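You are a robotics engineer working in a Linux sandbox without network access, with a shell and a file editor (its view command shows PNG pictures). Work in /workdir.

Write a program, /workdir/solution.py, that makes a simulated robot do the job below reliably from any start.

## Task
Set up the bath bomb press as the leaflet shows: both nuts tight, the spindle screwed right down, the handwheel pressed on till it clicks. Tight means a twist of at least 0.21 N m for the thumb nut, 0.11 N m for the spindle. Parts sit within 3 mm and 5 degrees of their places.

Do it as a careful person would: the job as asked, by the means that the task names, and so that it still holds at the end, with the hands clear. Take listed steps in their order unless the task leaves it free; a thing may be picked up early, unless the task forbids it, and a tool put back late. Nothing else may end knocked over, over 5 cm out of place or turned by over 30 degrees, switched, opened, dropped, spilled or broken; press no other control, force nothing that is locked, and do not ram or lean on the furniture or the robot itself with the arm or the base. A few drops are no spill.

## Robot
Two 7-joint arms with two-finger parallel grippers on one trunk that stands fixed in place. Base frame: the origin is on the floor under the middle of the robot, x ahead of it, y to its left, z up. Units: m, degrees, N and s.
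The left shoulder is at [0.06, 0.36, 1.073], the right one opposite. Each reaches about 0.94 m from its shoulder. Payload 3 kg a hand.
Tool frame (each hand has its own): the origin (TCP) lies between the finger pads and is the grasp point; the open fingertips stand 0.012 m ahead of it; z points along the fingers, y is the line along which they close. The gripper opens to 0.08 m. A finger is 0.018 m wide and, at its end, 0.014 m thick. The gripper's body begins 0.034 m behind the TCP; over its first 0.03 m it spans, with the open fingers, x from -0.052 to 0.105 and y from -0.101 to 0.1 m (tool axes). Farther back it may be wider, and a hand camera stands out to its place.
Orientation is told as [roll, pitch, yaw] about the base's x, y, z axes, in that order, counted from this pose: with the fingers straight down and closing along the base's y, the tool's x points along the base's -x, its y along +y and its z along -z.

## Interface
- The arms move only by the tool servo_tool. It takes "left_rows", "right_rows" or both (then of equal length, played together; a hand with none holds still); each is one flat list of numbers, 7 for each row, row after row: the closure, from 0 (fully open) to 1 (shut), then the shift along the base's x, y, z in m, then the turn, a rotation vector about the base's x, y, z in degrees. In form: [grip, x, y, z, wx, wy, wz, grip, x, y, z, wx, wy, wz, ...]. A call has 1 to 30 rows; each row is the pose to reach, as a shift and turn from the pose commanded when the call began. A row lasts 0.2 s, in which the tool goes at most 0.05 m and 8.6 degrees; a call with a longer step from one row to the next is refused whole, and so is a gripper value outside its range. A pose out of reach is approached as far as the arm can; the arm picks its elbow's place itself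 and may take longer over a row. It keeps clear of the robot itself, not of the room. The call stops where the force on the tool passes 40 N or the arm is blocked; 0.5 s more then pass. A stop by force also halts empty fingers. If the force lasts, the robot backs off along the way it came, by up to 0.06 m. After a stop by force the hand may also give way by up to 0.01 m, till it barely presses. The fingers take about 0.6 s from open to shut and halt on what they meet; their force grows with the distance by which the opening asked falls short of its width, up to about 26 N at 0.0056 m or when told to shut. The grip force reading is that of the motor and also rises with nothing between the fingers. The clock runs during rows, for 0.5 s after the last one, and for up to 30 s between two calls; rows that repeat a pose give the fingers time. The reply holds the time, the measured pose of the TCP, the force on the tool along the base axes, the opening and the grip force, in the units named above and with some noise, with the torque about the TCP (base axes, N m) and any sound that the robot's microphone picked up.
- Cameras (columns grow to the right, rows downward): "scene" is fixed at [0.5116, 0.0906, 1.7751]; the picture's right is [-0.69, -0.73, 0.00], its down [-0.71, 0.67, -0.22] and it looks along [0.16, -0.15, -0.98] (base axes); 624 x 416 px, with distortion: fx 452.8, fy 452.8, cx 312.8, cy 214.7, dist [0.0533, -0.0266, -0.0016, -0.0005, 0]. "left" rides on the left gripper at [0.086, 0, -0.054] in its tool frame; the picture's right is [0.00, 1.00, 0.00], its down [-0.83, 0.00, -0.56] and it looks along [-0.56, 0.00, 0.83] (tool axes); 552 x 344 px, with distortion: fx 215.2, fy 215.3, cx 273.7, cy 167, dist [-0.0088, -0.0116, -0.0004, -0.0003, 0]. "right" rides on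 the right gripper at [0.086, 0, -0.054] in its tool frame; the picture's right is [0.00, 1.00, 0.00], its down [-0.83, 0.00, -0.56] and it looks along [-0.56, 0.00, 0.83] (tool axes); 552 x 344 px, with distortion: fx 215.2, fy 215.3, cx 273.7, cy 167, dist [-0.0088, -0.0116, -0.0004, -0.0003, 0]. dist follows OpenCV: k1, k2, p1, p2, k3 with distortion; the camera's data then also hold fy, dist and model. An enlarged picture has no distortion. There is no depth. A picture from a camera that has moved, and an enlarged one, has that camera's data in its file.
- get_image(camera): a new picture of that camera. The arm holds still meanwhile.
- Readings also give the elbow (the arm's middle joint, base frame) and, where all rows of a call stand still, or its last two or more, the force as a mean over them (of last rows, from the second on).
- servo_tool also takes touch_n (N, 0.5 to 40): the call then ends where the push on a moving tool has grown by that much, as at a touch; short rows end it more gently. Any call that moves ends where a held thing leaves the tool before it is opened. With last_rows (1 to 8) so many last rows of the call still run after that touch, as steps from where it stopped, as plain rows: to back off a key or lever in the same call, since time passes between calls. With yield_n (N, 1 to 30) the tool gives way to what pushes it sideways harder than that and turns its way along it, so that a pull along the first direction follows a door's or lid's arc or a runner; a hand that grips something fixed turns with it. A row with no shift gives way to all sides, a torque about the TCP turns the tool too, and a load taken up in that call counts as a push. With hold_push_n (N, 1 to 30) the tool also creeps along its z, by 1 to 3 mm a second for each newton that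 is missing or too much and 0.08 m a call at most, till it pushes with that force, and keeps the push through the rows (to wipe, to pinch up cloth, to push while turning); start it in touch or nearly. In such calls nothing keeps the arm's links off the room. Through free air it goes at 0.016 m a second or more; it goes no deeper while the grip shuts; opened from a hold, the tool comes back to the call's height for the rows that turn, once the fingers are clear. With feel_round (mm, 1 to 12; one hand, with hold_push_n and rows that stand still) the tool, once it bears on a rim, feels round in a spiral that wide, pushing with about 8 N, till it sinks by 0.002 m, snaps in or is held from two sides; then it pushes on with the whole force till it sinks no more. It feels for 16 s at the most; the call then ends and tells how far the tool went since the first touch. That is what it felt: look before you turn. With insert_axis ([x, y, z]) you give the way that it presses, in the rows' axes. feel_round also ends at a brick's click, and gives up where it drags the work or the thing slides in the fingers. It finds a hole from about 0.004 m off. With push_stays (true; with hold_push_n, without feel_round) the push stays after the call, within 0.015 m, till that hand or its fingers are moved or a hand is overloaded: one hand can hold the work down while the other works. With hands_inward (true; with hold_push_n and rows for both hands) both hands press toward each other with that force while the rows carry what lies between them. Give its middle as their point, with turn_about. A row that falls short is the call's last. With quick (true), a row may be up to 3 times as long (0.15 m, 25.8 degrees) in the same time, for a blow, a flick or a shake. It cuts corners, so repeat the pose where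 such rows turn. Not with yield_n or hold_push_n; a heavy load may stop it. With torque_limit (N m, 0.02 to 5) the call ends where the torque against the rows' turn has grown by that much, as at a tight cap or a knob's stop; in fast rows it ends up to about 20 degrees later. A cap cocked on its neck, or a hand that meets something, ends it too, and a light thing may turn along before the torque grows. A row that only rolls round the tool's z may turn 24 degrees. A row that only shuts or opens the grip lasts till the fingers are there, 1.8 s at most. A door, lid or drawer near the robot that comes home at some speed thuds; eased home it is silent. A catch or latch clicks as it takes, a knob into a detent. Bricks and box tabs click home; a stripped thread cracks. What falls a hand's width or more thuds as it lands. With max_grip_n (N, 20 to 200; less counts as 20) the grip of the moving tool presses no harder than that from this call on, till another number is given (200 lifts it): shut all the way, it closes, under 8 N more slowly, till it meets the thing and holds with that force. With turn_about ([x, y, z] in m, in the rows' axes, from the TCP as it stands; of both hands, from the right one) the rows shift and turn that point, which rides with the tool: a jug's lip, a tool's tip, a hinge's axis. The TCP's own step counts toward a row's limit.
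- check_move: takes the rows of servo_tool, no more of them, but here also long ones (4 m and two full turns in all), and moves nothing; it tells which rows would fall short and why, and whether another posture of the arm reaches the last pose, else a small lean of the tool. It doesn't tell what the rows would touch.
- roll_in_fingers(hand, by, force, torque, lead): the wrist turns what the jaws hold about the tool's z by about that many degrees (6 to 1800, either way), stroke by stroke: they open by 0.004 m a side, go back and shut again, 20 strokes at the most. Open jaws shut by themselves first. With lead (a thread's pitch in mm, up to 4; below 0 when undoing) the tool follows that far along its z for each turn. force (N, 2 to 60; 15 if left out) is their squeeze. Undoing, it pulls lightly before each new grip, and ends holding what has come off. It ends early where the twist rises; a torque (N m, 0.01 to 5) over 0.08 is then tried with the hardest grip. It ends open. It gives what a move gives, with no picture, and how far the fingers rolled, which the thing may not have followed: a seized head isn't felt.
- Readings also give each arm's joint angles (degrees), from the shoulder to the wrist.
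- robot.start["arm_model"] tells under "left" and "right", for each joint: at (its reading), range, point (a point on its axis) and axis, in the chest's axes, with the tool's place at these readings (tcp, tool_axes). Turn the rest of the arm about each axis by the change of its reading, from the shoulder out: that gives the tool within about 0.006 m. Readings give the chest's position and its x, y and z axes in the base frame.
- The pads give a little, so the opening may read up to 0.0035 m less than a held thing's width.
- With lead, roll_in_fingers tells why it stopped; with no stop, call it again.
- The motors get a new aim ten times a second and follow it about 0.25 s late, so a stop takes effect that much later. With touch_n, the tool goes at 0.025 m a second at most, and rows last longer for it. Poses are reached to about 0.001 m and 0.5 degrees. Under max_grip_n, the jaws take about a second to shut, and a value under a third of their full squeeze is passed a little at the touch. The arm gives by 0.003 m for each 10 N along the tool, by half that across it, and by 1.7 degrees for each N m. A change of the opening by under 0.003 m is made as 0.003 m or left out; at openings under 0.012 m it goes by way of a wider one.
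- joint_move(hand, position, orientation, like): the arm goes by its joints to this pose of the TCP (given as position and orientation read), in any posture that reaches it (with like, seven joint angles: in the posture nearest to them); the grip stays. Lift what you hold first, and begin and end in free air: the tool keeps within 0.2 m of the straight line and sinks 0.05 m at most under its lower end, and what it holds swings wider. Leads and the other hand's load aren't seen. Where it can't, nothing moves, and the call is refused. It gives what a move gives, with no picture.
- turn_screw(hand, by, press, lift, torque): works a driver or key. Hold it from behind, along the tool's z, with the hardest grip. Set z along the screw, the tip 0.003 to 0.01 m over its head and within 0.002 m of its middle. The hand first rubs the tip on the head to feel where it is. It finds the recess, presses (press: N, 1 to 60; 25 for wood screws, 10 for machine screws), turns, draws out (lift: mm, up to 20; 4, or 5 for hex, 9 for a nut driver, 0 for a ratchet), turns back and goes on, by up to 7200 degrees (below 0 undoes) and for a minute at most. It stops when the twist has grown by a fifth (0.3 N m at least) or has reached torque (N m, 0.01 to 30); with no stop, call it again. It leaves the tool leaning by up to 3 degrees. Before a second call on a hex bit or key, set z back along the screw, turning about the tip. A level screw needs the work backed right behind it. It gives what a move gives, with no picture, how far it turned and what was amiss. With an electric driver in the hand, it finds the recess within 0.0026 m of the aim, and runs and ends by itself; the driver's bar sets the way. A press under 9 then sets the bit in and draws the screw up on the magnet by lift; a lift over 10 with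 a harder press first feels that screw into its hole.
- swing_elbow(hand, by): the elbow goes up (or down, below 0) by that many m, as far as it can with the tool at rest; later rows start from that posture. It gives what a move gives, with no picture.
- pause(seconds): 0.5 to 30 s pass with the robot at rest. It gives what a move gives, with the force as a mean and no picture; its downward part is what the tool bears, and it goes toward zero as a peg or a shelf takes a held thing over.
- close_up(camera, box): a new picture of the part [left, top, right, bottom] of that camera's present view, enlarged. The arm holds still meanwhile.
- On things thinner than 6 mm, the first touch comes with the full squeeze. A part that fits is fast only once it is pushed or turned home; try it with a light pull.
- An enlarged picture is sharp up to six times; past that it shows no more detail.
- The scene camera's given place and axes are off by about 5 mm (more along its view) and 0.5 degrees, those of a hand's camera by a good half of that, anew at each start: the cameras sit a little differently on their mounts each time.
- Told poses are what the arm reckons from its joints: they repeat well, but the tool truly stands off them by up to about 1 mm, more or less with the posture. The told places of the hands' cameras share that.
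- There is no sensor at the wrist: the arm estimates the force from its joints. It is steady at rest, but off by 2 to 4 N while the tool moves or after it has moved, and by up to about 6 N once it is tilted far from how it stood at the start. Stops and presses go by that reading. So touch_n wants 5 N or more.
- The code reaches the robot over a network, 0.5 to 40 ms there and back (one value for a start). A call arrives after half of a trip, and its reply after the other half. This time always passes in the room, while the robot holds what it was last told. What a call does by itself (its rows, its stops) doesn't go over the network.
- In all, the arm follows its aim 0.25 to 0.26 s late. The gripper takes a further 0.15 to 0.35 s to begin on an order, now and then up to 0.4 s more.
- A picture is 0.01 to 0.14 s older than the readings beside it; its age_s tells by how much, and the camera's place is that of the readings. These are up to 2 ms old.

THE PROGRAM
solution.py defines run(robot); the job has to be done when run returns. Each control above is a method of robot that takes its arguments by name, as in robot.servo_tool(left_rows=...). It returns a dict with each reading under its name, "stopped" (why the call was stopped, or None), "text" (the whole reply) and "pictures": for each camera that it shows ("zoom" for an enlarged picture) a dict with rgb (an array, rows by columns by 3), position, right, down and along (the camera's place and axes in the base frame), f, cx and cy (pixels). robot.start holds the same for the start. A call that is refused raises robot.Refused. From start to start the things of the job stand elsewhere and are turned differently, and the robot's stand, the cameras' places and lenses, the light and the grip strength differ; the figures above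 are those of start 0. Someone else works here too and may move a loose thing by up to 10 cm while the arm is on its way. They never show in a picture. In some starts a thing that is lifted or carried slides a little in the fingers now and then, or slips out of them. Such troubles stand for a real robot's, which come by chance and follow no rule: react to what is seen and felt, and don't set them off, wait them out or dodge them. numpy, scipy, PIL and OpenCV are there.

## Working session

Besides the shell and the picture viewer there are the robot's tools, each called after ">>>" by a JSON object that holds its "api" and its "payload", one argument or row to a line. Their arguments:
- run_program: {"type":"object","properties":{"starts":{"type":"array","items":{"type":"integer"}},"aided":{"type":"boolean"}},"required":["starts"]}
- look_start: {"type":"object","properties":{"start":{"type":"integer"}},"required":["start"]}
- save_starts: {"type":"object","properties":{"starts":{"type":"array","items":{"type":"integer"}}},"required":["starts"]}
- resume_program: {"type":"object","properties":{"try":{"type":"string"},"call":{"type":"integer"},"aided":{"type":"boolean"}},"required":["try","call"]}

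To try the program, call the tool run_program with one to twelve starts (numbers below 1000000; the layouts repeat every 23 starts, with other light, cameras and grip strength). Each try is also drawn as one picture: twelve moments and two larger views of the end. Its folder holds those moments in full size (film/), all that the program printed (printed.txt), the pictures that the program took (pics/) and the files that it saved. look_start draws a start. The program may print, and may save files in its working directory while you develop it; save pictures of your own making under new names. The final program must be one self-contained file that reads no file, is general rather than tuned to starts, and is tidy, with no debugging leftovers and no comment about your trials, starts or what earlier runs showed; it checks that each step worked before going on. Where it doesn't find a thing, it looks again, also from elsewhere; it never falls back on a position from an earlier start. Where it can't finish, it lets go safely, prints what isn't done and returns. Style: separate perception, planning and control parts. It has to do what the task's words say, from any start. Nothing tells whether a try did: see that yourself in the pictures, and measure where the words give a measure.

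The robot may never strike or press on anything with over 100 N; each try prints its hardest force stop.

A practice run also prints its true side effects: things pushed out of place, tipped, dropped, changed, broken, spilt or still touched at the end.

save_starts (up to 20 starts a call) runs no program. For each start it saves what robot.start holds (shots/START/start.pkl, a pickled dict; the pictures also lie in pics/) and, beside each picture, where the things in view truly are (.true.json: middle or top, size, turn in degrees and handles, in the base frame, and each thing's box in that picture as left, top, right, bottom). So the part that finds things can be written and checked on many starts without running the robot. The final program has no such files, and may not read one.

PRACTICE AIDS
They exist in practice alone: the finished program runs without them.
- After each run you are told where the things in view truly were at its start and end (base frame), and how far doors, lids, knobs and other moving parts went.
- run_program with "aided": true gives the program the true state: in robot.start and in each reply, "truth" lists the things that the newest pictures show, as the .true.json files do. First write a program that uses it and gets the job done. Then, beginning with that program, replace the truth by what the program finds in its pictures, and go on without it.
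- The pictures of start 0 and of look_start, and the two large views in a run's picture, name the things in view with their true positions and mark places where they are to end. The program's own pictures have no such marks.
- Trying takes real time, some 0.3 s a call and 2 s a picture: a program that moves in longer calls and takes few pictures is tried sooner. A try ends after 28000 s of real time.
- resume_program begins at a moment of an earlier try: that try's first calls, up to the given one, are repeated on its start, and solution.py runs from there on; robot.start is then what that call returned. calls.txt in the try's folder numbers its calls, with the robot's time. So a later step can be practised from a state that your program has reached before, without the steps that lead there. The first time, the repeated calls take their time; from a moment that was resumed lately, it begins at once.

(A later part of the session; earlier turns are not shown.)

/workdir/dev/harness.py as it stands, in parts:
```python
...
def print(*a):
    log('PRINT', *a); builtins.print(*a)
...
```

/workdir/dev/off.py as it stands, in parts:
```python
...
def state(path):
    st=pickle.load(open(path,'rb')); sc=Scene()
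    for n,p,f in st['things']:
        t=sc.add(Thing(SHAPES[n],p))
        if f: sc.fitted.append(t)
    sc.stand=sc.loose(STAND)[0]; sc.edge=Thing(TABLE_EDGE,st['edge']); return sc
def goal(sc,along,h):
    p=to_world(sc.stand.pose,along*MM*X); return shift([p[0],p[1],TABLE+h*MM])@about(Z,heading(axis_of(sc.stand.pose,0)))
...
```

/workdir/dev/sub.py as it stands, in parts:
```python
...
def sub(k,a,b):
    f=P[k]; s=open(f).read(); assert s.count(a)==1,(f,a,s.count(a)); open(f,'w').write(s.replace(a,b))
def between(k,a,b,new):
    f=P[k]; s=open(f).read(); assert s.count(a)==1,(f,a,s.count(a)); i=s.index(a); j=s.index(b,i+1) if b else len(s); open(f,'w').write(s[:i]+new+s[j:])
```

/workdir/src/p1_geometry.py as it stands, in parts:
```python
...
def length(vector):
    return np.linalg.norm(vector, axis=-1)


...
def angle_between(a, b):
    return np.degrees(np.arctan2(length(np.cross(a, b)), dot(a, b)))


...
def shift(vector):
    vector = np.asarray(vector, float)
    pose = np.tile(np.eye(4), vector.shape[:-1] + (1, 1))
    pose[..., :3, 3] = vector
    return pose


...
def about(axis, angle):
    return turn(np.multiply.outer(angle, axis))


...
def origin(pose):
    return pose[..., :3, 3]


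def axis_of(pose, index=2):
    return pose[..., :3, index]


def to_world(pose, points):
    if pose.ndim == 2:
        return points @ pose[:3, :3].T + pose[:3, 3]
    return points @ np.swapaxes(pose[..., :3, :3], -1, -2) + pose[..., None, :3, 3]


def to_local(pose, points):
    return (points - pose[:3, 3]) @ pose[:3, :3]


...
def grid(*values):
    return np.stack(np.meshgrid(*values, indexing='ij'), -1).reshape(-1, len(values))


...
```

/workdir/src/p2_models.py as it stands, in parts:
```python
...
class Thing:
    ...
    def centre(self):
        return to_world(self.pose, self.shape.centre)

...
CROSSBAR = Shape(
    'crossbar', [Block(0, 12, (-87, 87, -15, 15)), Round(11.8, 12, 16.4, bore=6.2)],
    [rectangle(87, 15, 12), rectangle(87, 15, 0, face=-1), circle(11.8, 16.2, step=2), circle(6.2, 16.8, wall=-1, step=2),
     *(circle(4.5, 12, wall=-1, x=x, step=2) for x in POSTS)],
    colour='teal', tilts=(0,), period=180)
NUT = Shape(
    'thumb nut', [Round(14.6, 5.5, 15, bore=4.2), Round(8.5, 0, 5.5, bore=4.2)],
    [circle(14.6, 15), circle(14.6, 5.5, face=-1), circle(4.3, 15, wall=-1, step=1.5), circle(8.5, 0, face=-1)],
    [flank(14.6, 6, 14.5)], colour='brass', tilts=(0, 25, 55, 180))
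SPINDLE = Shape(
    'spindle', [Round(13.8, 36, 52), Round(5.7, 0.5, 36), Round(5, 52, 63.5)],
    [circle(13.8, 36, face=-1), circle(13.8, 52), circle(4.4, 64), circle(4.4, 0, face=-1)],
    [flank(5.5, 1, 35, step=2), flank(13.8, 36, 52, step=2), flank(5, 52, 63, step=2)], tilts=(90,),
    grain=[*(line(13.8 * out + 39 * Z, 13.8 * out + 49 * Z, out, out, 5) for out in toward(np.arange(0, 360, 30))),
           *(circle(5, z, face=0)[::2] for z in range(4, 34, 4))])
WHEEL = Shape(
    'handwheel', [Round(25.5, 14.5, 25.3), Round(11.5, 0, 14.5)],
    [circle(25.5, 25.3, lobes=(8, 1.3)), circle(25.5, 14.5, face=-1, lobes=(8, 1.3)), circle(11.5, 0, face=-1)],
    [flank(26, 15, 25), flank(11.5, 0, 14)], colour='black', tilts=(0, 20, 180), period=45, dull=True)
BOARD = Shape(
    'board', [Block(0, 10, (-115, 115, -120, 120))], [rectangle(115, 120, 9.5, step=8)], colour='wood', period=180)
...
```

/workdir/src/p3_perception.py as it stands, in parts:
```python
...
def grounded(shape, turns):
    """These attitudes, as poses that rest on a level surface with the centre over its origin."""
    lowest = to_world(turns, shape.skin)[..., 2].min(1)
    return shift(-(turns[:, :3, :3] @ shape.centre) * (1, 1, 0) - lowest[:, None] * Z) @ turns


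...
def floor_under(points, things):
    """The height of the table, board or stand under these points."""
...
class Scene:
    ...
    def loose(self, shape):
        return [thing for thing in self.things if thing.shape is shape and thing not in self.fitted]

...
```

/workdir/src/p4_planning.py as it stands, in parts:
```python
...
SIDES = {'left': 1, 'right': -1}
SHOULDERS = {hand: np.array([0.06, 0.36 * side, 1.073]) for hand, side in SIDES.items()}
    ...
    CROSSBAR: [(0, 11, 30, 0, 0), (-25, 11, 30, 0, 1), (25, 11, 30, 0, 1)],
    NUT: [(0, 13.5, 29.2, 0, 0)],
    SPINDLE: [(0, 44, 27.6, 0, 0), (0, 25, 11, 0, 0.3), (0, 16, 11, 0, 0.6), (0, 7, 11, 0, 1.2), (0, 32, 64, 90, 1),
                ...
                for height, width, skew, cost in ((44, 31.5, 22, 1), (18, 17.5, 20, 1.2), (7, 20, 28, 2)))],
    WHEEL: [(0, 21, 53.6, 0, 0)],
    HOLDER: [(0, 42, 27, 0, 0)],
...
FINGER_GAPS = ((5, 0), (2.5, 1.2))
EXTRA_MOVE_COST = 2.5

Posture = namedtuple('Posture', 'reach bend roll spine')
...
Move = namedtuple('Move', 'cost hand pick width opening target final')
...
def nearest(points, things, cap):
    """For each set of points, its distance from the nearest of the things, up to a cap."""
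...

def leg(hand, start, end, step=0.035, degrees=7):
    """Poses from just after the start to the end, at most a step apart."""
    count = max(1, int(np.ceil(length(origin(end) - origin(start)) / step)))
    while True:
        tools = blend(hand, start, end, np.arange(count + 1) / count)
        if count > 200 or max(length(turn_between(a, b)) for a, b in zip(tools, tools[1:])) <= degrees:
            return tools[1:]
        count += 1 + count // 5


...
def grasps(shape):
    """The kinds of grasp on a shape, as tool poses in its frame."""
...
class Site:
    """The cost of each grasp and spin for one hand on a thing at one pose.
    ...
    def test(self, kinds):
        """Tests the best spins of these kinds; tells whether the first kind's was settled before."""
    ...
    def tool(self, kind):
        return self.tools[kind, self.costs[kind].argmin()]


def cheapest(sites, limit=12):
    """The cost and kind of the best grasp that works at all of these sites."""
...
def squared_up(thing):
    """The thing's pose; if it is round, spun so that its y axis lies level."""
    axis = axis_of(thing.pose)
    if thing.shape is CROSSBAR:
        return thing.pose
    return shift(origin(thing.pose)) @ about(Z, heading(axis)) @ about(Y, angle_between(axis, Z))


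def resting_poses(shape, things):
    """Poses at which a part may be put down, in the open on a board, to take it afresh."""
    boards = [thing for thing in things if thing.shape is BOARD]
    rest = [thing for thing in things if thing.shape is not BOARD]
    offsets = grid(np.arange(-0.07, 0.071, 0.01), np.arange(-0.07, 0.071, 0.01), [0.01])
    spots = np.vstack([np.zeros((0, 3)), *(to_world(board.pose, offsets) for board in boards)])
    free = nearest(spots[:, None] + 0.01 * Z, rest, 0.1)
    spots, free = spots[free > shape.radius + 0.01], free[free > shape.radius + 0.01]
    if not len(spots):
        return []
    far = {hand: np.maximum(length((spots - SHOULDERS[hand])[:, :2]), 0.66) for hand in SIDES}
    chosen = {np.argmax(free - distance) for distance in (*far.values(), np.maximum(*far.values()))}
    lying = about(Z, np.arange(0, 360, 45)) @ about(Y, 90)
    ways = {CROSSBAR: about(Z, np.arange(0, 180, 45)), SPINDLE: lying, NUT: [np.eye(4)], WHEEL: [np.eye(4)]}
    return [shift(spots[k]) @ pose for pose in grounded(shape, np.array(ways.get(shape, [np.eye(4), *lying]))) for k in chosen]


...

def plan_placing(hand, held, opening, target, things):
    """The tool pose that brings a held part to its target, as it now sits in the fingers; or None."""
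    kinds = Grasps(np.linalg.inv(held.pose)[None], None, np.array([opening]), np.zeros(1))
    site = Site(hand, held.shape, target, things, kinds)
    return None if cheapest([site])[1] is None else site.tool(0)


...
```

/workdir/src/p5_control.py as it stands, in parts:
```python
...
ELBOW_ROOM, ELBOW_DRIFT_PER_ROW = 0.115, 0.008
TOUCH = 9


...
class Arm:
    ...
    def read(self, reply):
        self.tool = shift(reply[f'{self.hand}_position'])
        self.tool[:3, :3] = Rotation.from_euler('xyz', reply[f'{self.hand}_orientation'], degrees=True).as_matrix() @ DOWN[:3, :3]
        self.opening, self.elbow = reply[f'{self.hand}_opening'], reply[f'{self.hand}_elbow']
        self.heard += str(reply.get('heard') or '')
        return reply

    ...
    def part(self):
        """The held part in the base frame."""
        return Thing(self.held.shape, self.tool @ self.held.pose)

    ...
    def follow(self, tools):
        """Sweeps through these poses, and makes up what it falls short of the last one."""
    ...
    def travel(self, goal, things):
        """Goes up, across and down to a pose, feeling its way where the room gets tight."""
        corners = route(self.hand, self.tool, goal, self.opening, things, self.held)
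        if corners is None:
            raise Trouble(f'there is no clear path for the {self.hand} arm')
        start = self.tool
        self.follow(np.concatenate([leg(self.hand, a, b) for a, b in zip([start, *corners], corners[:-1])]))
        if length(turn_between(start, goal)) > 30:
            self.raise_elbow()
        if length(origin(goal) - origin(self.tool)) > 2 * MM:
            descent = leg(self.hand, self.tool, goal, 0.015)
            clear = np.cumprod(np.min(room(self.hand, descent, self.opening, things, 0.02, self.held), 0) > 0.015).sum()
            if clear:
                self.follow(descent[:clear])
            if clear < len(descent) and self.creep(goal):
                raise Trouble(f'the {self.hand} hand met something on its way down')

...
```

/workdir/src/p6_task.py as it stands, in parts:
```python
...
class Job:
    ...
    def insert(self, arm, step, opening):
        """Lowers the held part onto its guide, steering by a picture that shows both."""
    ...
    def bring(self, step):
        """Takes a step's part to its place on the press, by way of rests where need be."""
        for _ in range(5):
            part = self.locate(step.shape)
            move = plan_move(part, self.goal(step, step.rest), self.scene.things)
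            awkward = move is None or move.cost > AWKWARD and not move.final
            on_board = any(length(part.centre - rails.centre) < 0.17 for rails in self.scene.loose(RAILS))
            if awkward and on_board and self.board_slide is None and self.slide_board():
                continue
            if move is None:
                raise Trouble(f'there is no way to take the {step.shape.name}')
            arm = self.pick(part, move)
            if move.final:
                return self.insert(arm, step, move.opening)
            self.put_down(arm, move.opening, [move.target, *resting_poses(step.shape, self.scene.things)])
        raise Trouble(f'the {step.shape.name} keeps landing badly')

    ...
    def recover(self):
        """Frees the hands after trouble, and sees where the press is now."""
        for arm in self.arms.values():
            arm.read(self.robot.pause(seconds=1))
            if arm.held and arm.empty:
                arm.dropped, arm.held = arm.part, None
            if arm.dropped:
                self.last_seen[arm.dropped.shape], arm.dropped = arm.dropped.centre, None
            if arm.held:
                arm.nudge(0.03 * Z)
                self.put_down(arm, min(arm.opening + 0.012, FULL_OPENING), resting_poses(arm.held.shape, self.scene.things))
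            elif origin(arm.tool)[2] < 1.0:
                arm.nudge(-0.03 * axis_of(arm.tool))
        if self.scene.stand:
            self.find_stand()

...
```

```bash
cd /workdir; cat > /tmp/e.py <<'EOF'
import sys; sys.path.insert(0,'dev')
from sub import *
between(4,'def resting_poses(','def plan_placing(','''def resting_poses(part, scene):
    """Poses at which a part may be put down to take it afresh: in the open on a board, back from the table's edge."""
    shape, boards = part.shape, scene.loose(BOARD)
    offsets = grid(np.arange(-0.07, 0.071, 0.01), np.arange(-0.07, 0.071, 0.01), [0.01])
    spots = np.vstack([np.zeros((0, 3)), *(to_world(board.pose, offsets) for board in boards)])
    free = nearest(spots[:, None] + 0.01 * Z, [thing for thing in scene.others(part) if thing not in boards], 0.1)
    spots, free = spots[free > shape.radius + 0.01], free[free > shape.radius + 0.01]
    if not len(spots):
        return []
    merits = free - 2 * np.maximum(0, EDGE_ROOM - to_local(scene.edge.pose, spots)[:, 0])
    far = [np.maximum(length((spots - shoulder)[:, :2]), 0.68) for shoulder in SHOULDERS.values()]
    chosen = {np.argmax(merits - distance) for distance in (*far, np.maximum(*far), 0.7 * length(spots - part.centre))}
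    spots = sorted(spots[list(chosen)], key=lambda spot: length(spot - part.centre))
    lying = about(Z, np.arange(0, 360, 45)) @ about(Y, 97 if shape in (NUT, WHEEL) else 90)
    ways = {CROSSBAR: about(Z, np.arange(0, 180, 45)), SPINDLE: lying}.get(shape, [np.eye(4), *lying])
    return [shift(spot) @ pose for pose in grounded(shape, np.array(ways)) for spot in spots]


def plan_move(part, goal, scene):
    """The next move that brings a part toward its goal, directly or by way of rests; or None."""
    kinds, others = grasps(part.shape), scene.others(part)

    def sites(pose):
        return {hand: Site(hand, part.shape, pose, others, kinds) for hand in SIDES}

    def link(first, second, limit):
        return min((cheapest([first[hand], second[hand]], limit) + (hand,) for hand in SIDES), key=lambda option: option[0])

    picks = sites(squared_up(part))
    best, move, stops = 18, None, []
    for target in (goal, *resting_poses(part, scene)):
        standing = axis_of(target)[2] > 0.9
        toll = 0
        if target is not goal:
            way, turned = length(origin(target) - origin(part.pose)), angle_between(axis_of(target), axis_of(part.pose))
            toll = EXTRA_MOVE_COST * (1 if standing or part.shape is SPINDLE else 2) + 4 * way + turned / 200
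        if stops and best < toll + 1:
            continue
        ends = sites(target)
        onward = min((toll + rest + link(ends, stop, best - toll - rest)[0] for stop, rest in stops), default=0)
        if standing and len(stops) < 3 and np.isfinite(onward):
            stops.append((ends, onward))
        cost, kind, hand = link(picks, ends, best - onward)
        if kind is not None:
            best = cost + onward
            move = Move(cost, hand, picks[hand].tool(kind), kinds.widths[kind], kinds.openings[kind], target, target is goal)
    return move


''')
sub(4,"EXTRA_MOVE_COST = 2.5\n","EXTRA_MOVE_COST = 2.0\nEDGE_ROOM = 0.16\n")
sub(4,"NUT: [(0, 13.5, 29.2, 0, 0)],","NUT: [(0, 13.5, 29.2, 0, 0), (0, 6, 29.2, 0, 1.5)],")
sub(4,"WHEEL: [(0, 21, 53.6, 0, 0)],","WHEEL: [(0, 21, 53.6, 0, 0), (0, 15, 53.6, 0, 1.5)],")
sub(2,"tilts=(0, 25, 55, 180)","tilts=(0, 25, 55, 90, 180)")
sub(2,"tilts=(0, 20, 180), period=45","tilts=(0, 20, 45, 90, 180), period=45")
sub(6,"self.goal(step, step.rest), self.scene.things)\n            awkward","self.goal(step, step.rest), self.scene)\n            awkward")
sub(6,"*resting_poses(step.shape, self.scene.things)]","*resting_poses(part, self.scene)]")
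sub(6,"resting_poses(arm.held.shape, self.scene.things))","resting_poses(arm.part, self.scene))")
sub(5,"""        start = self.tool
        self.follow(np.concatenate([leg(self.hand, a, b) for a, b""","""        start, pace = self.tool, CARRYING_PACE if self.held else FREE_PACE
        self.follow(np.concatenate([leg(self.hand, a, b, pace) for a, b""")
sub(5,"TOUCH = 9\n","FREE_PACE, CARRYING_PACE = 0.035, 0.018\nTOUCH = 9\n")
sub(4,"def leg(hand, start, end, step=0.035, degrees=7):","def leg(hand, start, end, step, degrees=7):")
EOF
cat dev/sub.py; python /tmp/e.py; cat > /tmp/t.py <<'EOF'
exec(open('/workdir/dev/off.py').read())
def rep(tag,part,g,sc):
    t=time.time(); m=plan_move(part,g,sc)
    print(tag,part.centre, m and '%s cost %.1f lean %.0f w%.0f final %s -> %s tilt %.0f turn %.0f'%(m.hand,m.cost,angle_between(axis_of(m.pick),-Z),m.width*1e3,m.final,origin(m.target),angle_between(axis_of(m.target),Z),angle_between(axis_of(m.target),axis_of(part.pose))),'%.1fs'%(time.time()-t),flush=True)
    return m
for r in sys.argv[1:]:
    sc=state('/workdir/runs/%s/state_6.pkl'%r)
    sp=sc.loose(SPINDLE)
    if sp:
        for i in range(3):
            m=rep(r+' spindle',sp[0],goal(sc,0,140),sc)
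            if not m or m.final: break
            sp[0].pose=m.target
    for shape,st,al,h in ((NUT,4,-72,154.5),(WHEEL,7,0,184)):
        try: sc=state('/workdir/runs/%s/state_%d.pkl'%(r,st))
        except FileNotFoundError: continue
        p=sc.loose(shape)[0]; p.pose=shift([*p.centre[:2],floor_under(p.centre[None],sc.things)[0]])@grounded(shape,about(Y,[180]))[0]
        for i in range(4):
            m=rep(r+' '+shape.name,p,goal(sc,al,h),sc)
            if not m or m.final: break
            p.pose=m.target
EOF
(python /tmp/t.py 025_start1 025_start4 025_start5 > /tmp/a.txt &  python /tmp/t.py 027_start11 027_start8 024_start0 > /tmp/b.txt; wait); cat /tmp/a.txt /tmp/b.txt
```

```text
P={k:__import__('glob').glob('/workdir/src/p%d_*.py'%k)[0] for k in range(1,7)}; P['h']='/workdir/dev/harness.py'
def sub(k,a,b):
    f=P[k]; s=open(f).read(); assert s.count(a)==1,(f,a,s.count(a)); open(f,'w').write(s.replace(a,b))
def between(k,a,b,new):
    f=P[k]; s=open(f).read(); assert s.count(a)==1,(f,a,s.count(a)); i=s.index(a); j=s.index(b,i+1) if b else len(s); open(f,'w').write(s[:i]+new+s[j:])
025_start1 spindle [ 0.8691 -0.092   0.7643] right cost 3.1 lean 21 w32 final False -> [ 0.7105 -0.2219  0.7634] tilt 90 turn 30 16.7s
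025_start1 spindle [ 0.6879 -0.2446  0.7634] right cost 2.5 lean 45 w28 final True -> [0.666  0.0235 0.88  ] tilt 0 turn 90 0.4s
025_start1 thumb nut [ 0.6058 -0.1541  0.7475] None 21.5s
025_start1 handwheel [ 0.8374 -0.2294  0.7626] right cost 4.9 lean 30 w54 final False -> [ 0.6988 -0.1656  0.7781] tilt 97 turn 83 11.0s
025_start1 handwheel [ 0.7077 -0.1745  0.7766] right cost 2.7 lean 38 w54 final True -> [0.666  0.0235 0.924 ] tilt 0 turn 97 0.2s
025_start4 spindle [ 0.8662 -0.2065  0.7637] right cost 2.7 lean 15 w32 final False -> [ 0.6882 -0.3765  0.7633] tilt 90 turn 10 11.9s
025_start4 spindle [ 0.6882 -0.3445  0.7633] right cost 2.5 lean 37 w28 final True -> [ 0.6903 -0.0346  0.88  ] tilt 0 turn 90 0.5s
025_start4 thumb nut [ 0.6017 -0.2958  0.7475] None 16.2s
025_start4 handwheel [ 0.8381 -0.3296  0.7626] right cost 4.7 lean 30 w54 final False -> [ 0.7092 -0.2656  0.778 ] tilt 97 turn 83 7.1s
025_start4 handwheel [ 0.718  -0.2745  0.7765] right cost 2.7 lean 38 w54 final True -> [ 0.6901 -0.0346  0.924 ] tilt 0 turn 97 0.2s
025_start5 spindle [ 0.8067 -0.2229  0.7626] right cost 0.2 lean 1 w28 final False -> [ 0.7109 -0.2689  0.7632] tilt 90 turn 24 6.3s
025_start5 spindle [ 0.6883 -0.2915  0.7632] right cost 2.5 lean 45 w28 final True -> [0.6598 0.0189 0.88  ] tilt 0 turn 90 0.4s
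025_start5 thumb nut [ 0.6908 -0.2666  0.7575] None 13.2s
025_start5 handwheel [ 0.8494 -0.2948  0.7626] right cost 4.6 lean 30 w54 final False -> [ 0.828  -0.2944  0.7779] tilt 97 turn 83 6.9s
025_start5 handwheel [ 0.828  -0.2818  0.7764] right cost 4.4 lean 38 w54 final True -> [0.6598 0.0189 0.924 ] tilt 0 turn 97 0.5s
027_start11 spindle [ 0.885  -0.2453  0.7547] None 22.6s
027_start11 thumb nut [ 0.6078 -0.3079  0.7475] None 12.8s
027_start11 handwheel [ 0.7468 -0.3678  0.7626] right cost 4.3 lean 30 w54 final False -> [ 0.7478 -0.3583  0.7779] tilt 97 turn 83 7.3s
027_start11 handwheel [ 0.7478 -0.3457  0.7763] right cost 2.7 lean 38 w54 final True -> [ 0.7277 -0.022   0.924 ] tilt 0 turn 97 0.2s
027_start8 spindle [ 0.8445 -0.1611  0.7633] right cost 1.2 lean 10 w11 final False -> [ 0.7128 -0.2155  0.7632] tilt 90 turn 39 9.0s
027_start8 spindle [ 0.7128 -0.2475  0.7632] right cost 2.5 lean 45 w28 final True -> [0.6758 0.0147 0.88  ] tilt 0 turn 90 0.4s
027_start8 thumb nut [ 0.6273 -0.2236  0.7475] None 16.2s
027_start8 handwheel [ 0.8558 -0.2513  0.7626] right cost 5.0 lean 45 w54 final False -> [ 0.7217 -0.2564  0.7779] tilt 97 turn 83 5.8s
027_start8 handwheel [ 0.7128 -0.2475  0.7763] right cost 2.4 lean 52 w54 final True -> [0.6758 0.0147 0.924 ] tilt 0 turn 97 0.2s
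024_start0 spindle [ 0.8711 -0.3008  0.763 ] right cost 3.6 lean 40 w28 final True -> [ 0.7002 -0.0736  0.88  ] tilt 0 turn 92 1.0s
024_start0 thumb nut [ 0.7051 -0.3231  0.7575] None 13.2s
024_start0 handwheel [ 0.8253 -0.4315  0.7626] right cost 4.3 lean 30 w54 final False -> [ 0.7081 -0.3383  0.7779] tilt 97 turn 83 5.3s
024_start0 handwheel [ 0.7081 -0.3257  0.7763] right cost 2.6 lean 37 w54 final True -> [ 0.7002 -0.0736  0.924 ] tilt 0 turn 97 0.2s
```

```bash
cd /workdir; cat > /tmp/t2.py <<'EOF'
exec(open('/workdir/dev/off.py').read())
sc=state('/workdir/runs/024_start0/state_4.pkl')
p=sc.loose(NUT)[0]; base=shift([*p.centre[:2],floor_under(p.centre[None],sc.things)[0]])
K=grasps(NUT); oth=sc.others(p)
def feas(pose):
    s=Site('right',NUT,pose,oth,K)
    out=[]
    for k in range(len(K.grips)):
        if K.openings[k]<0.038: continue
        while np.isfinite(s.costs[k].min()) and not s.test(np.array([k])): pass
        if np.isfinite(s.costs[k].min()):
            g=K.grips[k]; out.append((round(np.degrees(np.arctan2(-axis_of(g)[0],-axis_of(g)[2]))),(origin(g)*1e3).round(0)[[0,2]].tolist(),round(s.costs[k].min(),1)))
    return out
for t,dz in ((180,0),(97,0),(104,0.004)):
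    o=feas(shift(dz*Z)@base@grounded(NUT,about(Y,[t]))[0]); print(t,sorted(set(x[0] for x in o)))
    if t==180: print([x for x in o if abs(x[0])<160])
    else: print([x for x in o if abs(x[0])>125])
EOF
python /tmp/t2.py
```

```text
180 [-172, -165, -158, -150, 158, 165, 172, 180]
[(-158, [-3.0, -2.0], np.float64(1.4)), (-150, [-4.0, -2.0], np.float64(1.7)), (158, [3.0, -2.0], np.float64(1.5))]
97 [-105, -98, -90, -82, -75, -68, -60, 75, 82, 90, 98, 105, 120]
[]
104 [-120, -112, -105, -98, -90, -82, -75, -68, 75, 82, 90, 98, 105, 112, 120, 128, 158]
[(128, [0.0, 14.0], np.float64(2.0)), (128, [2.0, 12.0], np.float64(1.9)), (128, [5.0, 10.0], np.float64(1.9)), (128, [7.0, 8.0], np.float64(2.1)), (158, [3.0, 5.0], np.float64(5.5)), (128, [0.0, 6.0], np.float64(2.5)), (128, [2.0, 4.0], np.float64(2.5)), (128, [5.0, 2.0], np.float64(2.6)), (128, [7.0, 1.0], np.float64(2.8)), (158, [2.0, 0.0], np.float64(4.6)), (158, [3.0, -2.0], np.float64(4.5))]
```

```bash
cd /workdir; cat > /tmp/e.py <<'EOF'
import sys; sys.path.insert(0,'dev')
from sub import *
sub(4,"(0, 6, 29.2, 0, 1.5)],","(0, 2, 29.2, 0, 1.5)],")
sub(4,"about(Y, 97 if shape in (NUT, WHEEL) else 90)","about(Y, {NUT: 102, WHEEL: 97}.get(shape, 90))")
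EOF
python /tmp/e.py; sed -i 's/    if sp:/    if 0:/; s/,(WHEEL,7,0,184))/,)/' /tmp/t.py; (python /tmp/t.py 025_start1 025_start4 025_start5 > /tmp/a.txt &  python /tmp/t.py 027_start11 027_start8 024_start0 > /tmp/b.txt; wait); cat /tmp/a.txt /tmp/b.txt
```

```text
025_start1 thumb nut [ 0.6058 -0.1541  0.7475] left cost 6.5 lean 23 w29 final False -> [0.7181 0.453  0.7671] tilt 102 turn 78 17.5s
025_start1 thumb nut [0.7181 0.4457 0.7655] left cost 3.1 lean 42 w29 final True -> [0.5952 0.0292 0.8945] tilt 0 turn 102 0.5s
025_start4 thumb nut [ 0.6017 -0.2958  0.7475] left cost 4.3 lean 45 w29 final False -> [0.7182 0.3488 0.767 ] tilt 102 turn 78 13.9s
025_start4 thumb nut [0.7182 0.3415 0.7654] left cost 3.1 lean 42 w29 final True -> [0.7309 0.0249 0.8945] tilt 0 turn 102 0.4s
025_start5 thumb nut [ 0.6908 -0.2666  0.7575] right cost 5.3 lean 30 w29 final False -> [ 0.7021 -0.276   0.7668] tilt 102 turn 78 9.4s
025_start5 thumb nut [ 0.6969 -0.2709  0.7653] right cost 3.3 lean 42 w29 final True -> [0.691  0.0838 0.8945] tilt 0 turn 102 0.3s
027_start11 thumb nut [ 0.6078 -0.3079  0.7475] left cost 5.9 lean 45 w29 final False -> [0.7177 0.3643 0.7668] tilt 102 turn 78 10.5s
027_start11 thumb nut [0.7177 0.357  0.7653] left cost 3.1 lean 42 w29 final True -> [0.6842 0.0353 0.8945] tilt 0 turn 102 0.4s
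027_start8 thumb nut [ 0.6273 -0.2236  0.7475] right cost 4.1 lean 45 w29 final False -> [ 0.7268 -0.2814  0.7668] tilt 102 turn 78 8.8s
027_start8 thumb nut [ 0.7216 -0.2762  0.7652] right cost 3.5 lean 42 w29 final True -> [0.6038 0.0238 0.8945] tilt 0 turn 102 0.3s
024_start0 thumb nut [ 0.7051 -0.3231  0.7575] right cost 5.5 lean 45 w29 final False -> [0.709  0.1312 0.7668] tilt 102 turn 78 8.9s
024_start0 thumb nut [0.709  0.1386 0.7652] left cost 3.2 lean 42 w29 final True -> [ 0.7719 -0.07    0.8945] tilt 0 turn 102 0.2s
```

```bash
cd /workdir; ./build ATTEMPTS=4
```

```text
(no output)
```

>>> {"api": "run_program", "payload": {
  "starts": [2,6,9,10],
  "aided": true
}}

```text
start 2: the program ran to its end; ended at 1337 s after 496 calls; force stops 0; side effects: none; picture: runs/028_start2/film.png
truly, at the start (base frame, m): press stand middle [0.692, 0.008, 0.822], turned 58.0 degrees; pink mold cup middle [0.609, 0.188, 0.761], turned -110.0 degrees; mold sleeve middle [0.748, 0.439, 0.775], turned 63.0 degrees; purple plunger middle [0.809, 0.227, 0.787], turned -83.0 degrees; crossbar middle [0.747, -0.278, 0.768], turned -96.0 degrees; thumb nut middle [0.793, -0.271, 0.757], turned -12.0 degrees; thumb nut middle [0.675, -0.287, 0.757], turned 144.0 degrees; spindle middle [0.877, -0.26, 0.755], turned 87.0 degrees; black handwheel middle [0.814, -0.398, 0.763], turned -25.0 degrees; parts board middle [0.74, 0.303, 0.745], turned -83.0 degrees; parts board middle [0.747, -0.278, 0.765], turned -96.0 degrees
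truly, at the end (base frame, m): press stand middle [0.667, 0.003, 0.822], turned 57.0 degrees; pink mold cup middle [0.667, 0.003, 0.77], turned -101.0 degrees; mold sleeve middle [0.667, 0.003, 0.789], turned 55.0 degrees; purple plunger middle [0.667, 0.003, 0.823], turned -130.0 degrees; crossbar middle [0.667, 0.002, 0.883], turned -123.0 degrees; thumb nut middle [0.706, 0.063, 0.894], turned 37.0 degrees; thumb nut middle [0.627, -0.057, 0.894], turned 150.0 degrees; spindle middle [0.667, 0.002, 0.892], turned -157.0 degrees; black handwheel middle [0.667, 0.002, 0.926], turned 20.0 degrees
The press is set up.

start 6: the program ran to its end; ended at 897 s after 503 calls; force stops 0; side effects: none; picture: runs/028_start6/film.png
truly, at the start (base frame, m): press stand middle [0.755, -0.008, 0.822], turned -116.0 degrees; pink mold cup middle [0.619, 0.223, 0.761], turned 17.0 degrees; mold sleeve middle [0.725, 0.377, 0.779], turned -120.0 degrees; purple plunger middle [0.815, 0.174, 0.787], turned -139.0 degrees; crossbar middle [0.758, -0.283, 0.768], turned -95.0 degrees; thumb nut middle [0.669, -0.218, 0.757], turned 71.0 degrees; thumb nut middle [0.695, -0.303, 0.757], turned 72.0 degrees; spindle middle [0.852, -0.275, 0.764], turned -23.0 degrees; black handwheel middle [0.851, -0.4, 0.763], turned 108.0 degrees; parts board middle [0.762, 0.284, 0.745], turned -88.0 degrees; parts board middle [0.758, -0.283, 0.765], turned -95.0 degrees
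truly, at the end (base frame, m): press stand middle [0.688, -0.028, 0.822], turned -112.0 degrees; pink mold cup middle [0.688, -0.028, 0.77], turned 42.0 degrees; mold sleeve middle [0.729, 0.03, 0.783], turned -155.0 degrees; purple plunger middle [0.815, 0.174, 0.787], turned -139.0 degrees; crossbar middle [0.758, -0.283, 0.768], turned -95.0 degrees; thumb nut middle [0.669, -0.218, 0.757], turned 71.0 degrees; thumb nut middle [0.695, -0.303, 0.757], turned 72.0 degrees; spindle middle [0.852, -0.275, 0.764], turned -23.0 degrees; black handwheel middle [0.851, -0.4, 0.763], turned 108.0 degrees
truly, parts that move: door turns from 0 (shut) to 100 (open) degrees: 0 at the start, 0 to 0 on the way, 0 at the end
Trouble: the sleeve slipped out of the fingers.
Trouble: the sleeve is nowhere to be seen.
Trouble: the sleeve is nowhere to be seen.
Trouble: the sleeve is nowhere to be seen.
Not done: sleeve over the cup, plunger in the sleeve, crossbar on the posts, first thumb nut tight, second thumb nut tight, spindle screwed down, handwheel pressed on.

start 9: the program ran to its end; ended at 1727 s after 779 calls; force stops 0; side effects: none; picture: runs/028_start9/film.png
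truly, at the start (base frame, m): press stand middle [0.719, -0.001, 0.822], turned -64.0 degrees; pink mold cup middle [0.643, 0.24, 0.766], turned 81.0 degrees; mold sleeve middle [0.688, 0.426, 0.769], turned -8.0 degrees; purple plunger middle [0.872, 0.156, 0.782], turned -22.0 degrees; crossbar middle [0.76, -0.279, 0.768], turned -94.0 degrees; thumb nut middle [0.71, -0.189, 0.757], turned 46.0 degrees; thumb nut middle [0.704, -0.268, 0.757], turned -84.0 degrees; spindle middle [0.812, -0.228, 0.764], turned -117.0 degrees; black handwheel middle [0.837, -0.339, 0.763], turned -94.0 degrees; parts board middle [0.755, 0.276, 0.745], turned -87.0 degrees; parts board middle [0.76, -0.279, 0.765], turned -94.0 degrees
truly, at the end (base frame, m): press stand middle [0.718, -0.001, 0.822], turned -64.0 degrees; pink mold cup middle [0.718, -0.001, 0.77], turned 83.0 degrees; mold sleeve middle [0.719, -0.001, 0.789], turned -17.0 degrees; purple plunger middle [0.719, -0.001, 0.823], turned 60.0 degrees; crossbar middle [0.718, 0.0, 0.883], turned -64.0 degrees; thumb nut middle [0.686, 0.063, 0.894], turned 63.0 degrees; thumb nut middle [0.75, -0.066, 0.894], turned -91.0 degrees; spindle middle [0.717, -0.008, 0.901], turned 6.0 degrees; black handwheel middle [0.837, -0.339, 0.763], turned -94.0 degrees
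Trouble: the spindle is not on its guide.
Trouble: the spindle is nowhere to be seen.
Trouble: the spindle is nowhere to be seen.
Trouble: the spindle is nowhere to be seen.
Not done: spindle screwed down, handwheel pressed on.

start 10: the program ran to its end; ended at 1464 s after 546 calls; force stops 0; side effects: none; picture: runs/028_start10/film.png
truly, at the start (base frame, m): press stand middle [0.789, -0.104, 0.822], turned 92.0 degrees; pink mold cup middle [0.784, 0.125, 0.766], turned 125.0 degrees; mold sleeve middle [0.774, 0.327, 0.775], turned 57.0 degrees; purple plunger middle [0.866, 0.11, 0.787], turned 67.0 degrees; crossbar middle [0.808, -0.375, 0.768], turned -90.0 degrees; thumb nut middle [0.741, -0.398, 0.757], turned -110.0 degrees; thumb nut middle [0.654, -0.42, 0.747], turned 11.0 degrees; spindle middle [0.86, -0.352, 0.764], turned 2.0 degrees; black handwheel middle [0.906, -0.428, 0.763], turned 31.0 degrees; parts board middle [0.808, -0.375, 0.765], turned -90.0 degrees
truly, at the end (base frame, m): press stand middle [0.713, -0.074, 0.822], turned 93.0 degrees; pink mold cup middle [0.713, -0.073, 0.77], turned 104.0 degrees; mold sleeve middle [0.713, -0.073, 0.789], turned -64.0 degrees; purple plunger middle [0.713, -0.073, 0.823], turned 28.0 degrees; crossbar middle [0.712, -0.074, 0.883], turned -86.0 degrees; thumb nut middle [0.717, -0.146, 0.894], turned -104.0 degrees; thumb nut middle [0.708, -0.002, 0.894], turned 16.0 degrees; spindle middle [0.712, -0.074, 0.892], turned -179.0 degrees; black handwheel middle [0.712, -0.074, 0.926], turned -11.0 degrees
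The press is set up.
```

```bash
cd /workdir; ls runs | tail -5; grep -n -B3 -A14 "slipped" runs/028_start6/log.txt | cut -c1-200; echo; sed -n '/DONE 6/,$p' runs/028_start9/log.txt | cut -c1-220 | head -50
```

```text
027_start8
028_start10
028_start2
028_start6
028_start9
45-  237/ 212 #131     take p [0.725  0.377  0.7955] lean 0.5 open 0.0587 bottom 9.9
46-  239/ 215 #133    gauge sleeve [0.7245 0.3772 0.829 ] t0 ERR [0.5 0.2 0. ] t0 e0.82 c1.00 n197 slid [ 0.2  0.3 -0.6] [-0.2  0.2 -0. ] o27
47-  246/ 223 #135      . servo_tool {} heard: thud | stopped in row 6 (left hand): the held thing left the tool; cp is now the measured one
48:  246/ 223 #135 PRINT Trouble: the sleeve slipped out of the fingers.
49-  259/ 232 #144    refit True stand [ 0.6877 -0.0275  0.822 ] t0 ERR [-0.3  0.5 -0. ] t0 e0.70 c0.62 n787 o28
50-  259/ 232 #144   find_stand fitted 1
51-  272/ 243 #152    find sleeve None e0.45 c1.00 n361 o29
52-  289/ 256 #161    find sleeve None e0.43 c1.00 n408 o30
53-  302/ 267 #170    find sleeve None e0.30 c1.00 n410 o31
54-  320/ 280 #179    find sleeve None e0.34 c1.00 n451 o32
55-  345/ 298 #191    find sleeve None e0.38 c1.00 n440 o33
56-  366/ 312 #203    find sleeve None  o34
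57-  383/ 324 #214    find sleeve None e0.34 c1.00 n431 o35
58-  404/ 339 #225    find sleeve None e0.50 c1.00 n336 o36
59-  426/ 354 #236    find  sleeve [ 0.4733 -0.2853  0.7699] t90 ERR [-255.7 -315.3  -13.1] t0 e0.51 c1.00 n210 o37
60-  436/ 361 #241    find sleeve None e0.45 c1.00 n376 o38
61-  456/ 377 #252    find sleeve None e0.35 c1.00 n609 o39
62-  475/ 391 #263    find sleeve None e0.30 c1.00 n544 o40

  910/1074 #322 DONE 6
  918/1079 #327    find  spindle [ 0.8134 -0.2288  0.7642] t89 ERR [-0.6  0.2  0.2] t90 e0.66 c1.00 n229 o65
  918/1089 #327   plan spindle right cost 1.3 lean 5 w64/74 final False
  932/1096 #331    refine in pick spindle [ 0.8135 -0.2288  0.7641] t89 ERR [-0.5  0.2  0.1] t90 by [ 0.1  0.  -0.1] e0.71 c1.00 n121 o66 
  937/1100 #333     take p [ 0.8128 -0.2278  0.7708] lean 4.8 open 0.0635 bottom 23.7
  939/1102 #335    gauge spindle [ 0.8118 -0.2283  0.8146] t90 ERR [-2.2  0.7  1.6] t90 e0.63 c1.00 n123 slid [ 1.9  0.4 -1.1] [ 0.5 -0.  -0.2] o67
  948/1110 #339      . servo_tool {'touch_n': 7} stopped in row 10 (right hand): force changed by as much as was asked; cp now lies on the row's line, as far along as the tool got
  948/1110 #339     creep touched True p [ 0.6935 -0.2029  0.7713] lean 4.1 open 0.0635 bottom 25.8 short [-0.2  0.4 -6. ]
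  958/1117 #347    find  spindle [ 0.6934 -0.2199  0.7643] t89 ERR [-0.6  0.1  0.3] t90 e0.66 c1.00 n241 o68
  958/1118 #347   plan spindle left cost 2.7 lean 52 w28/38 final True
  977/1128 #354    refine in pick spindle [ 0.6936 -0.2199  0.7642] t89 ERR [-0.4  0.1  0.2] t90 by [ 0.2 -0.  -0.2] e0.57 c1.00 n124 o69 
  982/1130 #356     take p [ 0.6766 -0.22    0.7688] lean 51.3 open 0.0272 bottom 23.5
  984/1133 #358    gauge spindle [ 0.6921 -0.2196  0.8062] t79 ERR [-1.9  0.4 -6.8] t90 e0.67 c1.00 n117 slid [-6.9  0.   3.3] [-0.1 -9.7  0.1] o70
  995/1144 #363    gauge spindle [0.7181 0.0009 0.9384] t2 ERR [ 1.1 -6.1  0.4] t11 e0.66 c1.00 n124 slid [1.1 0.1 0.1] [ 0.4  2.5 -0.2] o71
  995/1145 #363    refine in insert crossbar [0.7184 0.0004 0.8833] t0 ERR [0.4 0.4 0.3] t0 by [-0.4  0.5 -0. ] e0.76 c0.52 n114 o72 
  999/1149 #367      . servo_tool {'touch_n': 8} stopped in row 4 (left hand): force changed by as much as was asked; cp now lies on the row's line, as far along as the tool got
  999/1149 #367     creep touched True p [0.717  0.0086 0.9422] lean 30.4 open 0.0272 bottom 152.7 short [ -0.7   0.4 -25.6]
 1006/1164 #368      . servo_tool {'hold_push_n': 10, 'insert_axis': [0, 0, -1], 'feel_round': 3} the left tool went since the first touch: [0.0011, 0.0055, -0.005] | stopped in row 15 (left hand): it sank and bears agai
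 1006/1164 #368     push p [0.718  0.0142 0.9371] lean 29.9 open 0.0272 bottom 147.5
 1019/1172 #377    refit False spindle [0.72   0.0057 0.9195] t0 ERR [ 3.  13.7 18.5] t90 e0.34 c1.00 n206 o73
 1019/1172 #377   sits False [ 6.466  27.4961  0.4065]
 1019/1172 #377 PRINT Trouble: the spindle is not on its guide.
 1035/1181 #387    refit True stand [ 0.7176 -0.0011  0.8223] t0 ERR [-0.4 -0.1  0.3] t0 e0.74 c0.90 n480 o74
 1035/1182 #387   find_stand fitted 6
 1042/1186 #392    find spindle None e0.23 c1.00 n208 o75
 1054/1195 #401    find spindle None e0.24 c1.00 n294 o76
 1067/1205 #409    find spindle None e0.30 c1.00 n231 o77
 1087/1218 #418    find spindle None e0.28 c1.00 n288 o78
 1103/1230 #427    find spindle None e0.29 c1.00 n251 o79
 1125/1245 #439    find spindle None e0.24 c1.00 n313 o80
 1145/1261 #451    find spindle None e0.22 c1.00 n228 o81
 1166/1276 #462    find spindle None e0.25 c1.00 n315 o82
 1187/1293 #473    find spindle None e0.25 c1.00 n296 o83
 1213/1312 #486    find spindle None e0.29 c1.00 n300 o84
 1236/1328 #498    find spindle None e0.26 c1.00 n334 o85
 1256/1342 #510    find spindle None e0.17 c1.00 n285 o86
 1256/1342 #510 PRINT Trouble: the spindle is nowhere to be seen.
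 1270/1352 #519    refit True stand [ 0.7176 -0.0013  0.8224] t0 ERR [-0.4 -0.3  0.4] t0 e0.78 c0.83 n501 o87
 1270/1352 #519   find_stand fitted 6
 1278/1357 #524    refit False spindle [ 0.7175 -0.0013  0.902 ] t0 ERR [0.5 6.7 1. ] t90 e0.34 c1.00 n177 o88
 1278/1357 #524   sits False [ 0. 10.  0.]
 1291/1367 #533    find spindle None e0.32 c1.00 n237 o89
 1305/1378 #542    find spindle None e0.29 c1.00 n357 o90
 1318/1388 #550    find spindle None e0.23 c1.00 n352 o91
 1338/1403 #560    find spindle None e0.21 c1.00 n237 o92
 1361/1420 #572    find spindle None e0.26 c1.00 n303 o93
 1382/1437 #584    find spindle None e0.22 c1.00 n233 o94
 1403/1453 #595    find spindle None e0.23 c1.00 n229 o95
 1426/1471 #607    find spindle None e0.24 c1.00 n347 o96
 1450/1488 #620    find spindle None e0.30 c1.00 n305 o97
```

```bash
cd /workdir; for s in 2 9 10; do echo == $s; grep -E "screw|roll_in|ELBOW|DONE" runs/028_start$s/log.txt | sed -E "s/'hand': '[a-z]*', //; s/'force': 15, //; s/ +/ /g; s/; cp now lies.*//" | grep -v "    screw" | cut -c1-210 | grep -E "roll_in|ELBOW|DONE [4-8]"; done
```

```text
== 2
 327/ 294 #189 ELBOW [0.3349, -0.417, 1.239] [0.752, -0.296, 0.8478]
 363/ 331 #214 DONE 4
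 477/ 469 #257 . roll_in_fingers {'by': 720, 'torque': 0.33999999999999997, 'lead': 1.25} fingers rolled: 720.0 | strokes: 6
 532/ 544 #262 . roll_in_fingers {'by': 720, 'torque': 0.33999999999999997, 'lead': 1.25} fingers rolled: 720.0 | strokes: 6
 586/ 628 #267 . roll_in_fingers {'by': 720, 'torque': 0.33999999999999997, 'lead': 1.25} fingers rolled: 720.0 | strokes: 6
 602/ 654 #272 . roll_in_fingers {'by': 360, 'torque': 0.33999999999999997, 'lead': 1.25} fingers rolled: 11.0 | strokes: 2 | stopped: the twist at the wrist rose to the torque asked for
 611/ 661 #279 DONE 5
 727/ 792 #322 . roll_in_fingers {'by': 720, 'torque': 0.33999999999999997, 'lead': 1.25} fingers rolled: 720.0 | strokes: 6
 782/ 875 #327 . roll_in_fingers {'by': 720, 'torque': 0.33999999999999997, 'lead': 1.25} fingers rolled: 720.0 | strokes: 6
 838/ 947 #332 . roll_in_fingers {'by': 720, 'torque': 0.33999999999999997, 'lead': 1.25} fingers rolled: 720.0 | strokes: 6
 857/ 977 #335 . roll_in_fingers {'by': 360, 'torque': 0.33999999999999997, 'lead': 1.25} fingers rolled: 100.0 | strokes: 3 | stopped: the twist at the wrist rose to the torque asked for
 886/1013 #341 . roll_in_fingers {'by': 360, 'torque': 0.33999999999999997, 'lead': 1.25} fingers rolled: 100.0 | strokes: 3 | stopped: the twist at the wrist rose to the torque asked for
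 895/1019 #348 DONE 6
 1086/1197 #417 . roll_in_fingers {'by': 720, 'torque': 0.24, 'lead': 1.75} fingers rolled: 720.0 | strokes: 6
 1140/1273 #421 . roll_in_fingers {'by': 720, 'torque': 0.24, 'lead': 1.75} fingers rolled: 720.0 | strokes: 6
 1212/1377 #426 . roll_in_fingers {'by': 720, 'torque': 0.24, 'lead': 1.75} fingers rolled: 677.0 | strokes: 8 | stopped: the twist at the wrist rose to the torque asked for
 1236/1403 #433 . roll_in_fingers {'by': 360, 'torque': 0.24, 'lead': 1.75} fingers rolled: 1.0 | strokes: 2 | stopped: the twist at the wrist rose to the torque asked for
 1246/1410 #440 DONE 7
 1322/1495 #487 DONE 8
== 9
 58/ 53 #39 ELBOW [-0.0461, -0.4778, 1.358] [0.4194, -0.3592, 1.1297]
 314/ 313 #184 DONE 4
 430/ 436 #227 . roll_in_fingers {'by': 720, 'torque': 0.33999999999999997, 'lead': 1.25} fingers rolled: 720.0 | strokes: 6
 486/ 507 #232 . roll_in_fingers {'by': 720, 'torque': 0.33999999999999997, 'lead': 1.25} fingers rolled: 720.0 | strokes: 6
 541/ 594 #237 . roll_in_fingers {'by': 720, 'torque': 0.33999999999999997, 'lead': 1.25} fingers rolled: 720.0 | strokes: 6
 572/ 642 #242 . roll_in_fingers {'by': 360, 'torque': 0.33999999999999997, 'lead': 1.25} fingers rolled: 146.0 | strokes: 4 | stopped: the twist at the wrist rose to the torque asked for
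 605/ 691 #247 . roll_in_fingers {'by': 360, 'torque': 0.33999999999999997, 'lead': 1.25} fingers rolled: 186.0 | strokes: 4 | stopped: the twist at the wrist rose to the torque asked for
 617/ 699 #255 DONE 5
 728/ 825 #297 . roll_in_fingers {'by': 720, 'torque': 0.33999999999999997, 'lead': 1.25} fingers rolled: 720.0 | strokes: 6
 783/ 904 #301 . roll_in_fingers {'by': 720, 'torque': 0.33999999999999997, 'lead': 1.25} fingers rolled: 720.0 | strokes: 6
 838/ 977 #306 . roll_in_fingers {'by': 720, 'torque': 0.33999999999999997, 'lead': 1.25} fingers rolled: 720.0 | strokes: 6
 884/1046 #311 . roll_in_fingers {'by': 360, 'torque': 0.33999999999999997, 'lead': 1.25} fingers rolled: 360.0 | strokes: 6
 900/1067 #315 . roll_in_fingers {'by': 360, 'torque': 0.33999999999999997, 'lead': 1.25} fingers rolled: 1.0 | strokes: 2 | stopped: the twist at the wrist rose to the torque asked for
 910/1074 #322 DONE 6
== 10
 64/ 57 #37 ELBOW [0.338, -0.4238, 1.2321] [0.8071, -0.5118, 0.9757]
 470/ 410 #264 DONE 4
 589/ 540 #307 . roll_in_fingers {'by': 720, 'torque': 0.33999999999999997, 'lead': 1.25} fingers rolled: 720.0 | strokes: 6
 644/ 621 #312 . roll_in_fingers {'by': 720, 'torque': 0.33999999999999997, 'lead': 1.25} fingers rolled: 720.0 | strokes: 6
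 700/ 706 #317 . roll_in_fingers {'by': 720, 'torque': 0.33999999999999997, 'lead': 1.25} fingers rolled: 720.0 | strokes: 6
 718/ 733 #322 . roll_in_fingers {'by': 360, 'torque': 0.33999999999999997, 'lead': 1.25} fingers rolled: 51.0 | strokes: 2 | stopped: the twist at the wrist rose to the torque asked for
 736/ 762 #327 . roll_in_fingers {'by': 360, 'torque': 0.33999999999999997, 'lead': 1.25} fingers rolled: 48.0 | strokes: 2 | stopped: the twist at the wrist rose to the torque asked for
 746/ 769 #334 DONE 5
 858/ 901 #375 . roll_in_fingers {'by': 720, 'torque': 0.33999999999999997, 'lead': 1.25} fingers rolled: 720.0 | strokes: 6
 913/ 979 #380 . roll_in_fingers {'by': 720, 'torque': 0.33999999999999997, 'lead': 1.25} fingers rolled: 720.0 | strokes: 6
 969/1056 #385 . roll_in_fingers {'by': 720, 'torque': 0.33999999999999997, 'lead': 1.25} fingers rolled: 720.0 | strokes: 6
 1000/1101 #390 . roll_in_fingers {'by': 360, 'torque': 0.33999999999999997, 'lead': 1.25} fingers rolled: 138.0 | strokes: 4 | stopped: the twist at the wrist rose to the torque asked for
 1050/1166 #395 . roll_in_fingers {'by': 360, 'torque': 0.33999999999999997, 'lead': 1.25} fingers rolled: 208.0 | strokes: 6 | stopped: the twist at the wrist rose to the torque asked for
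 1061/1172 #402 DONE 6
 1228/1340 #466 . roll_in_fingers {'by': 720, 'torque': 0.24, 'lead': 1.75} fingers rolled: 720.0 | strokes: 6
 1283/1420 #471 . roll_in_fingers {'by': 720, 'torque': 0.24, 'lead': 1.75} fingers rolled: 720.0 | strokes: 6
 1338/1504 #476 . roll_in_fingers {'by': 720, 'torque': 0.24, 'lead': 1.75} fingers rolled: 720.0 | strokes: 6
 1353/1526 #481 . roll_in_fingers {'by': 360, 'torque': 0.24, 'lead': 1.75} fingers rolled: 1.0 | strokes: 2 | stopped: the twist at the wrist rose to the torque asked for
 1363/1533 #488 DONE 7
 1448/1616 #536 DONE 8
```

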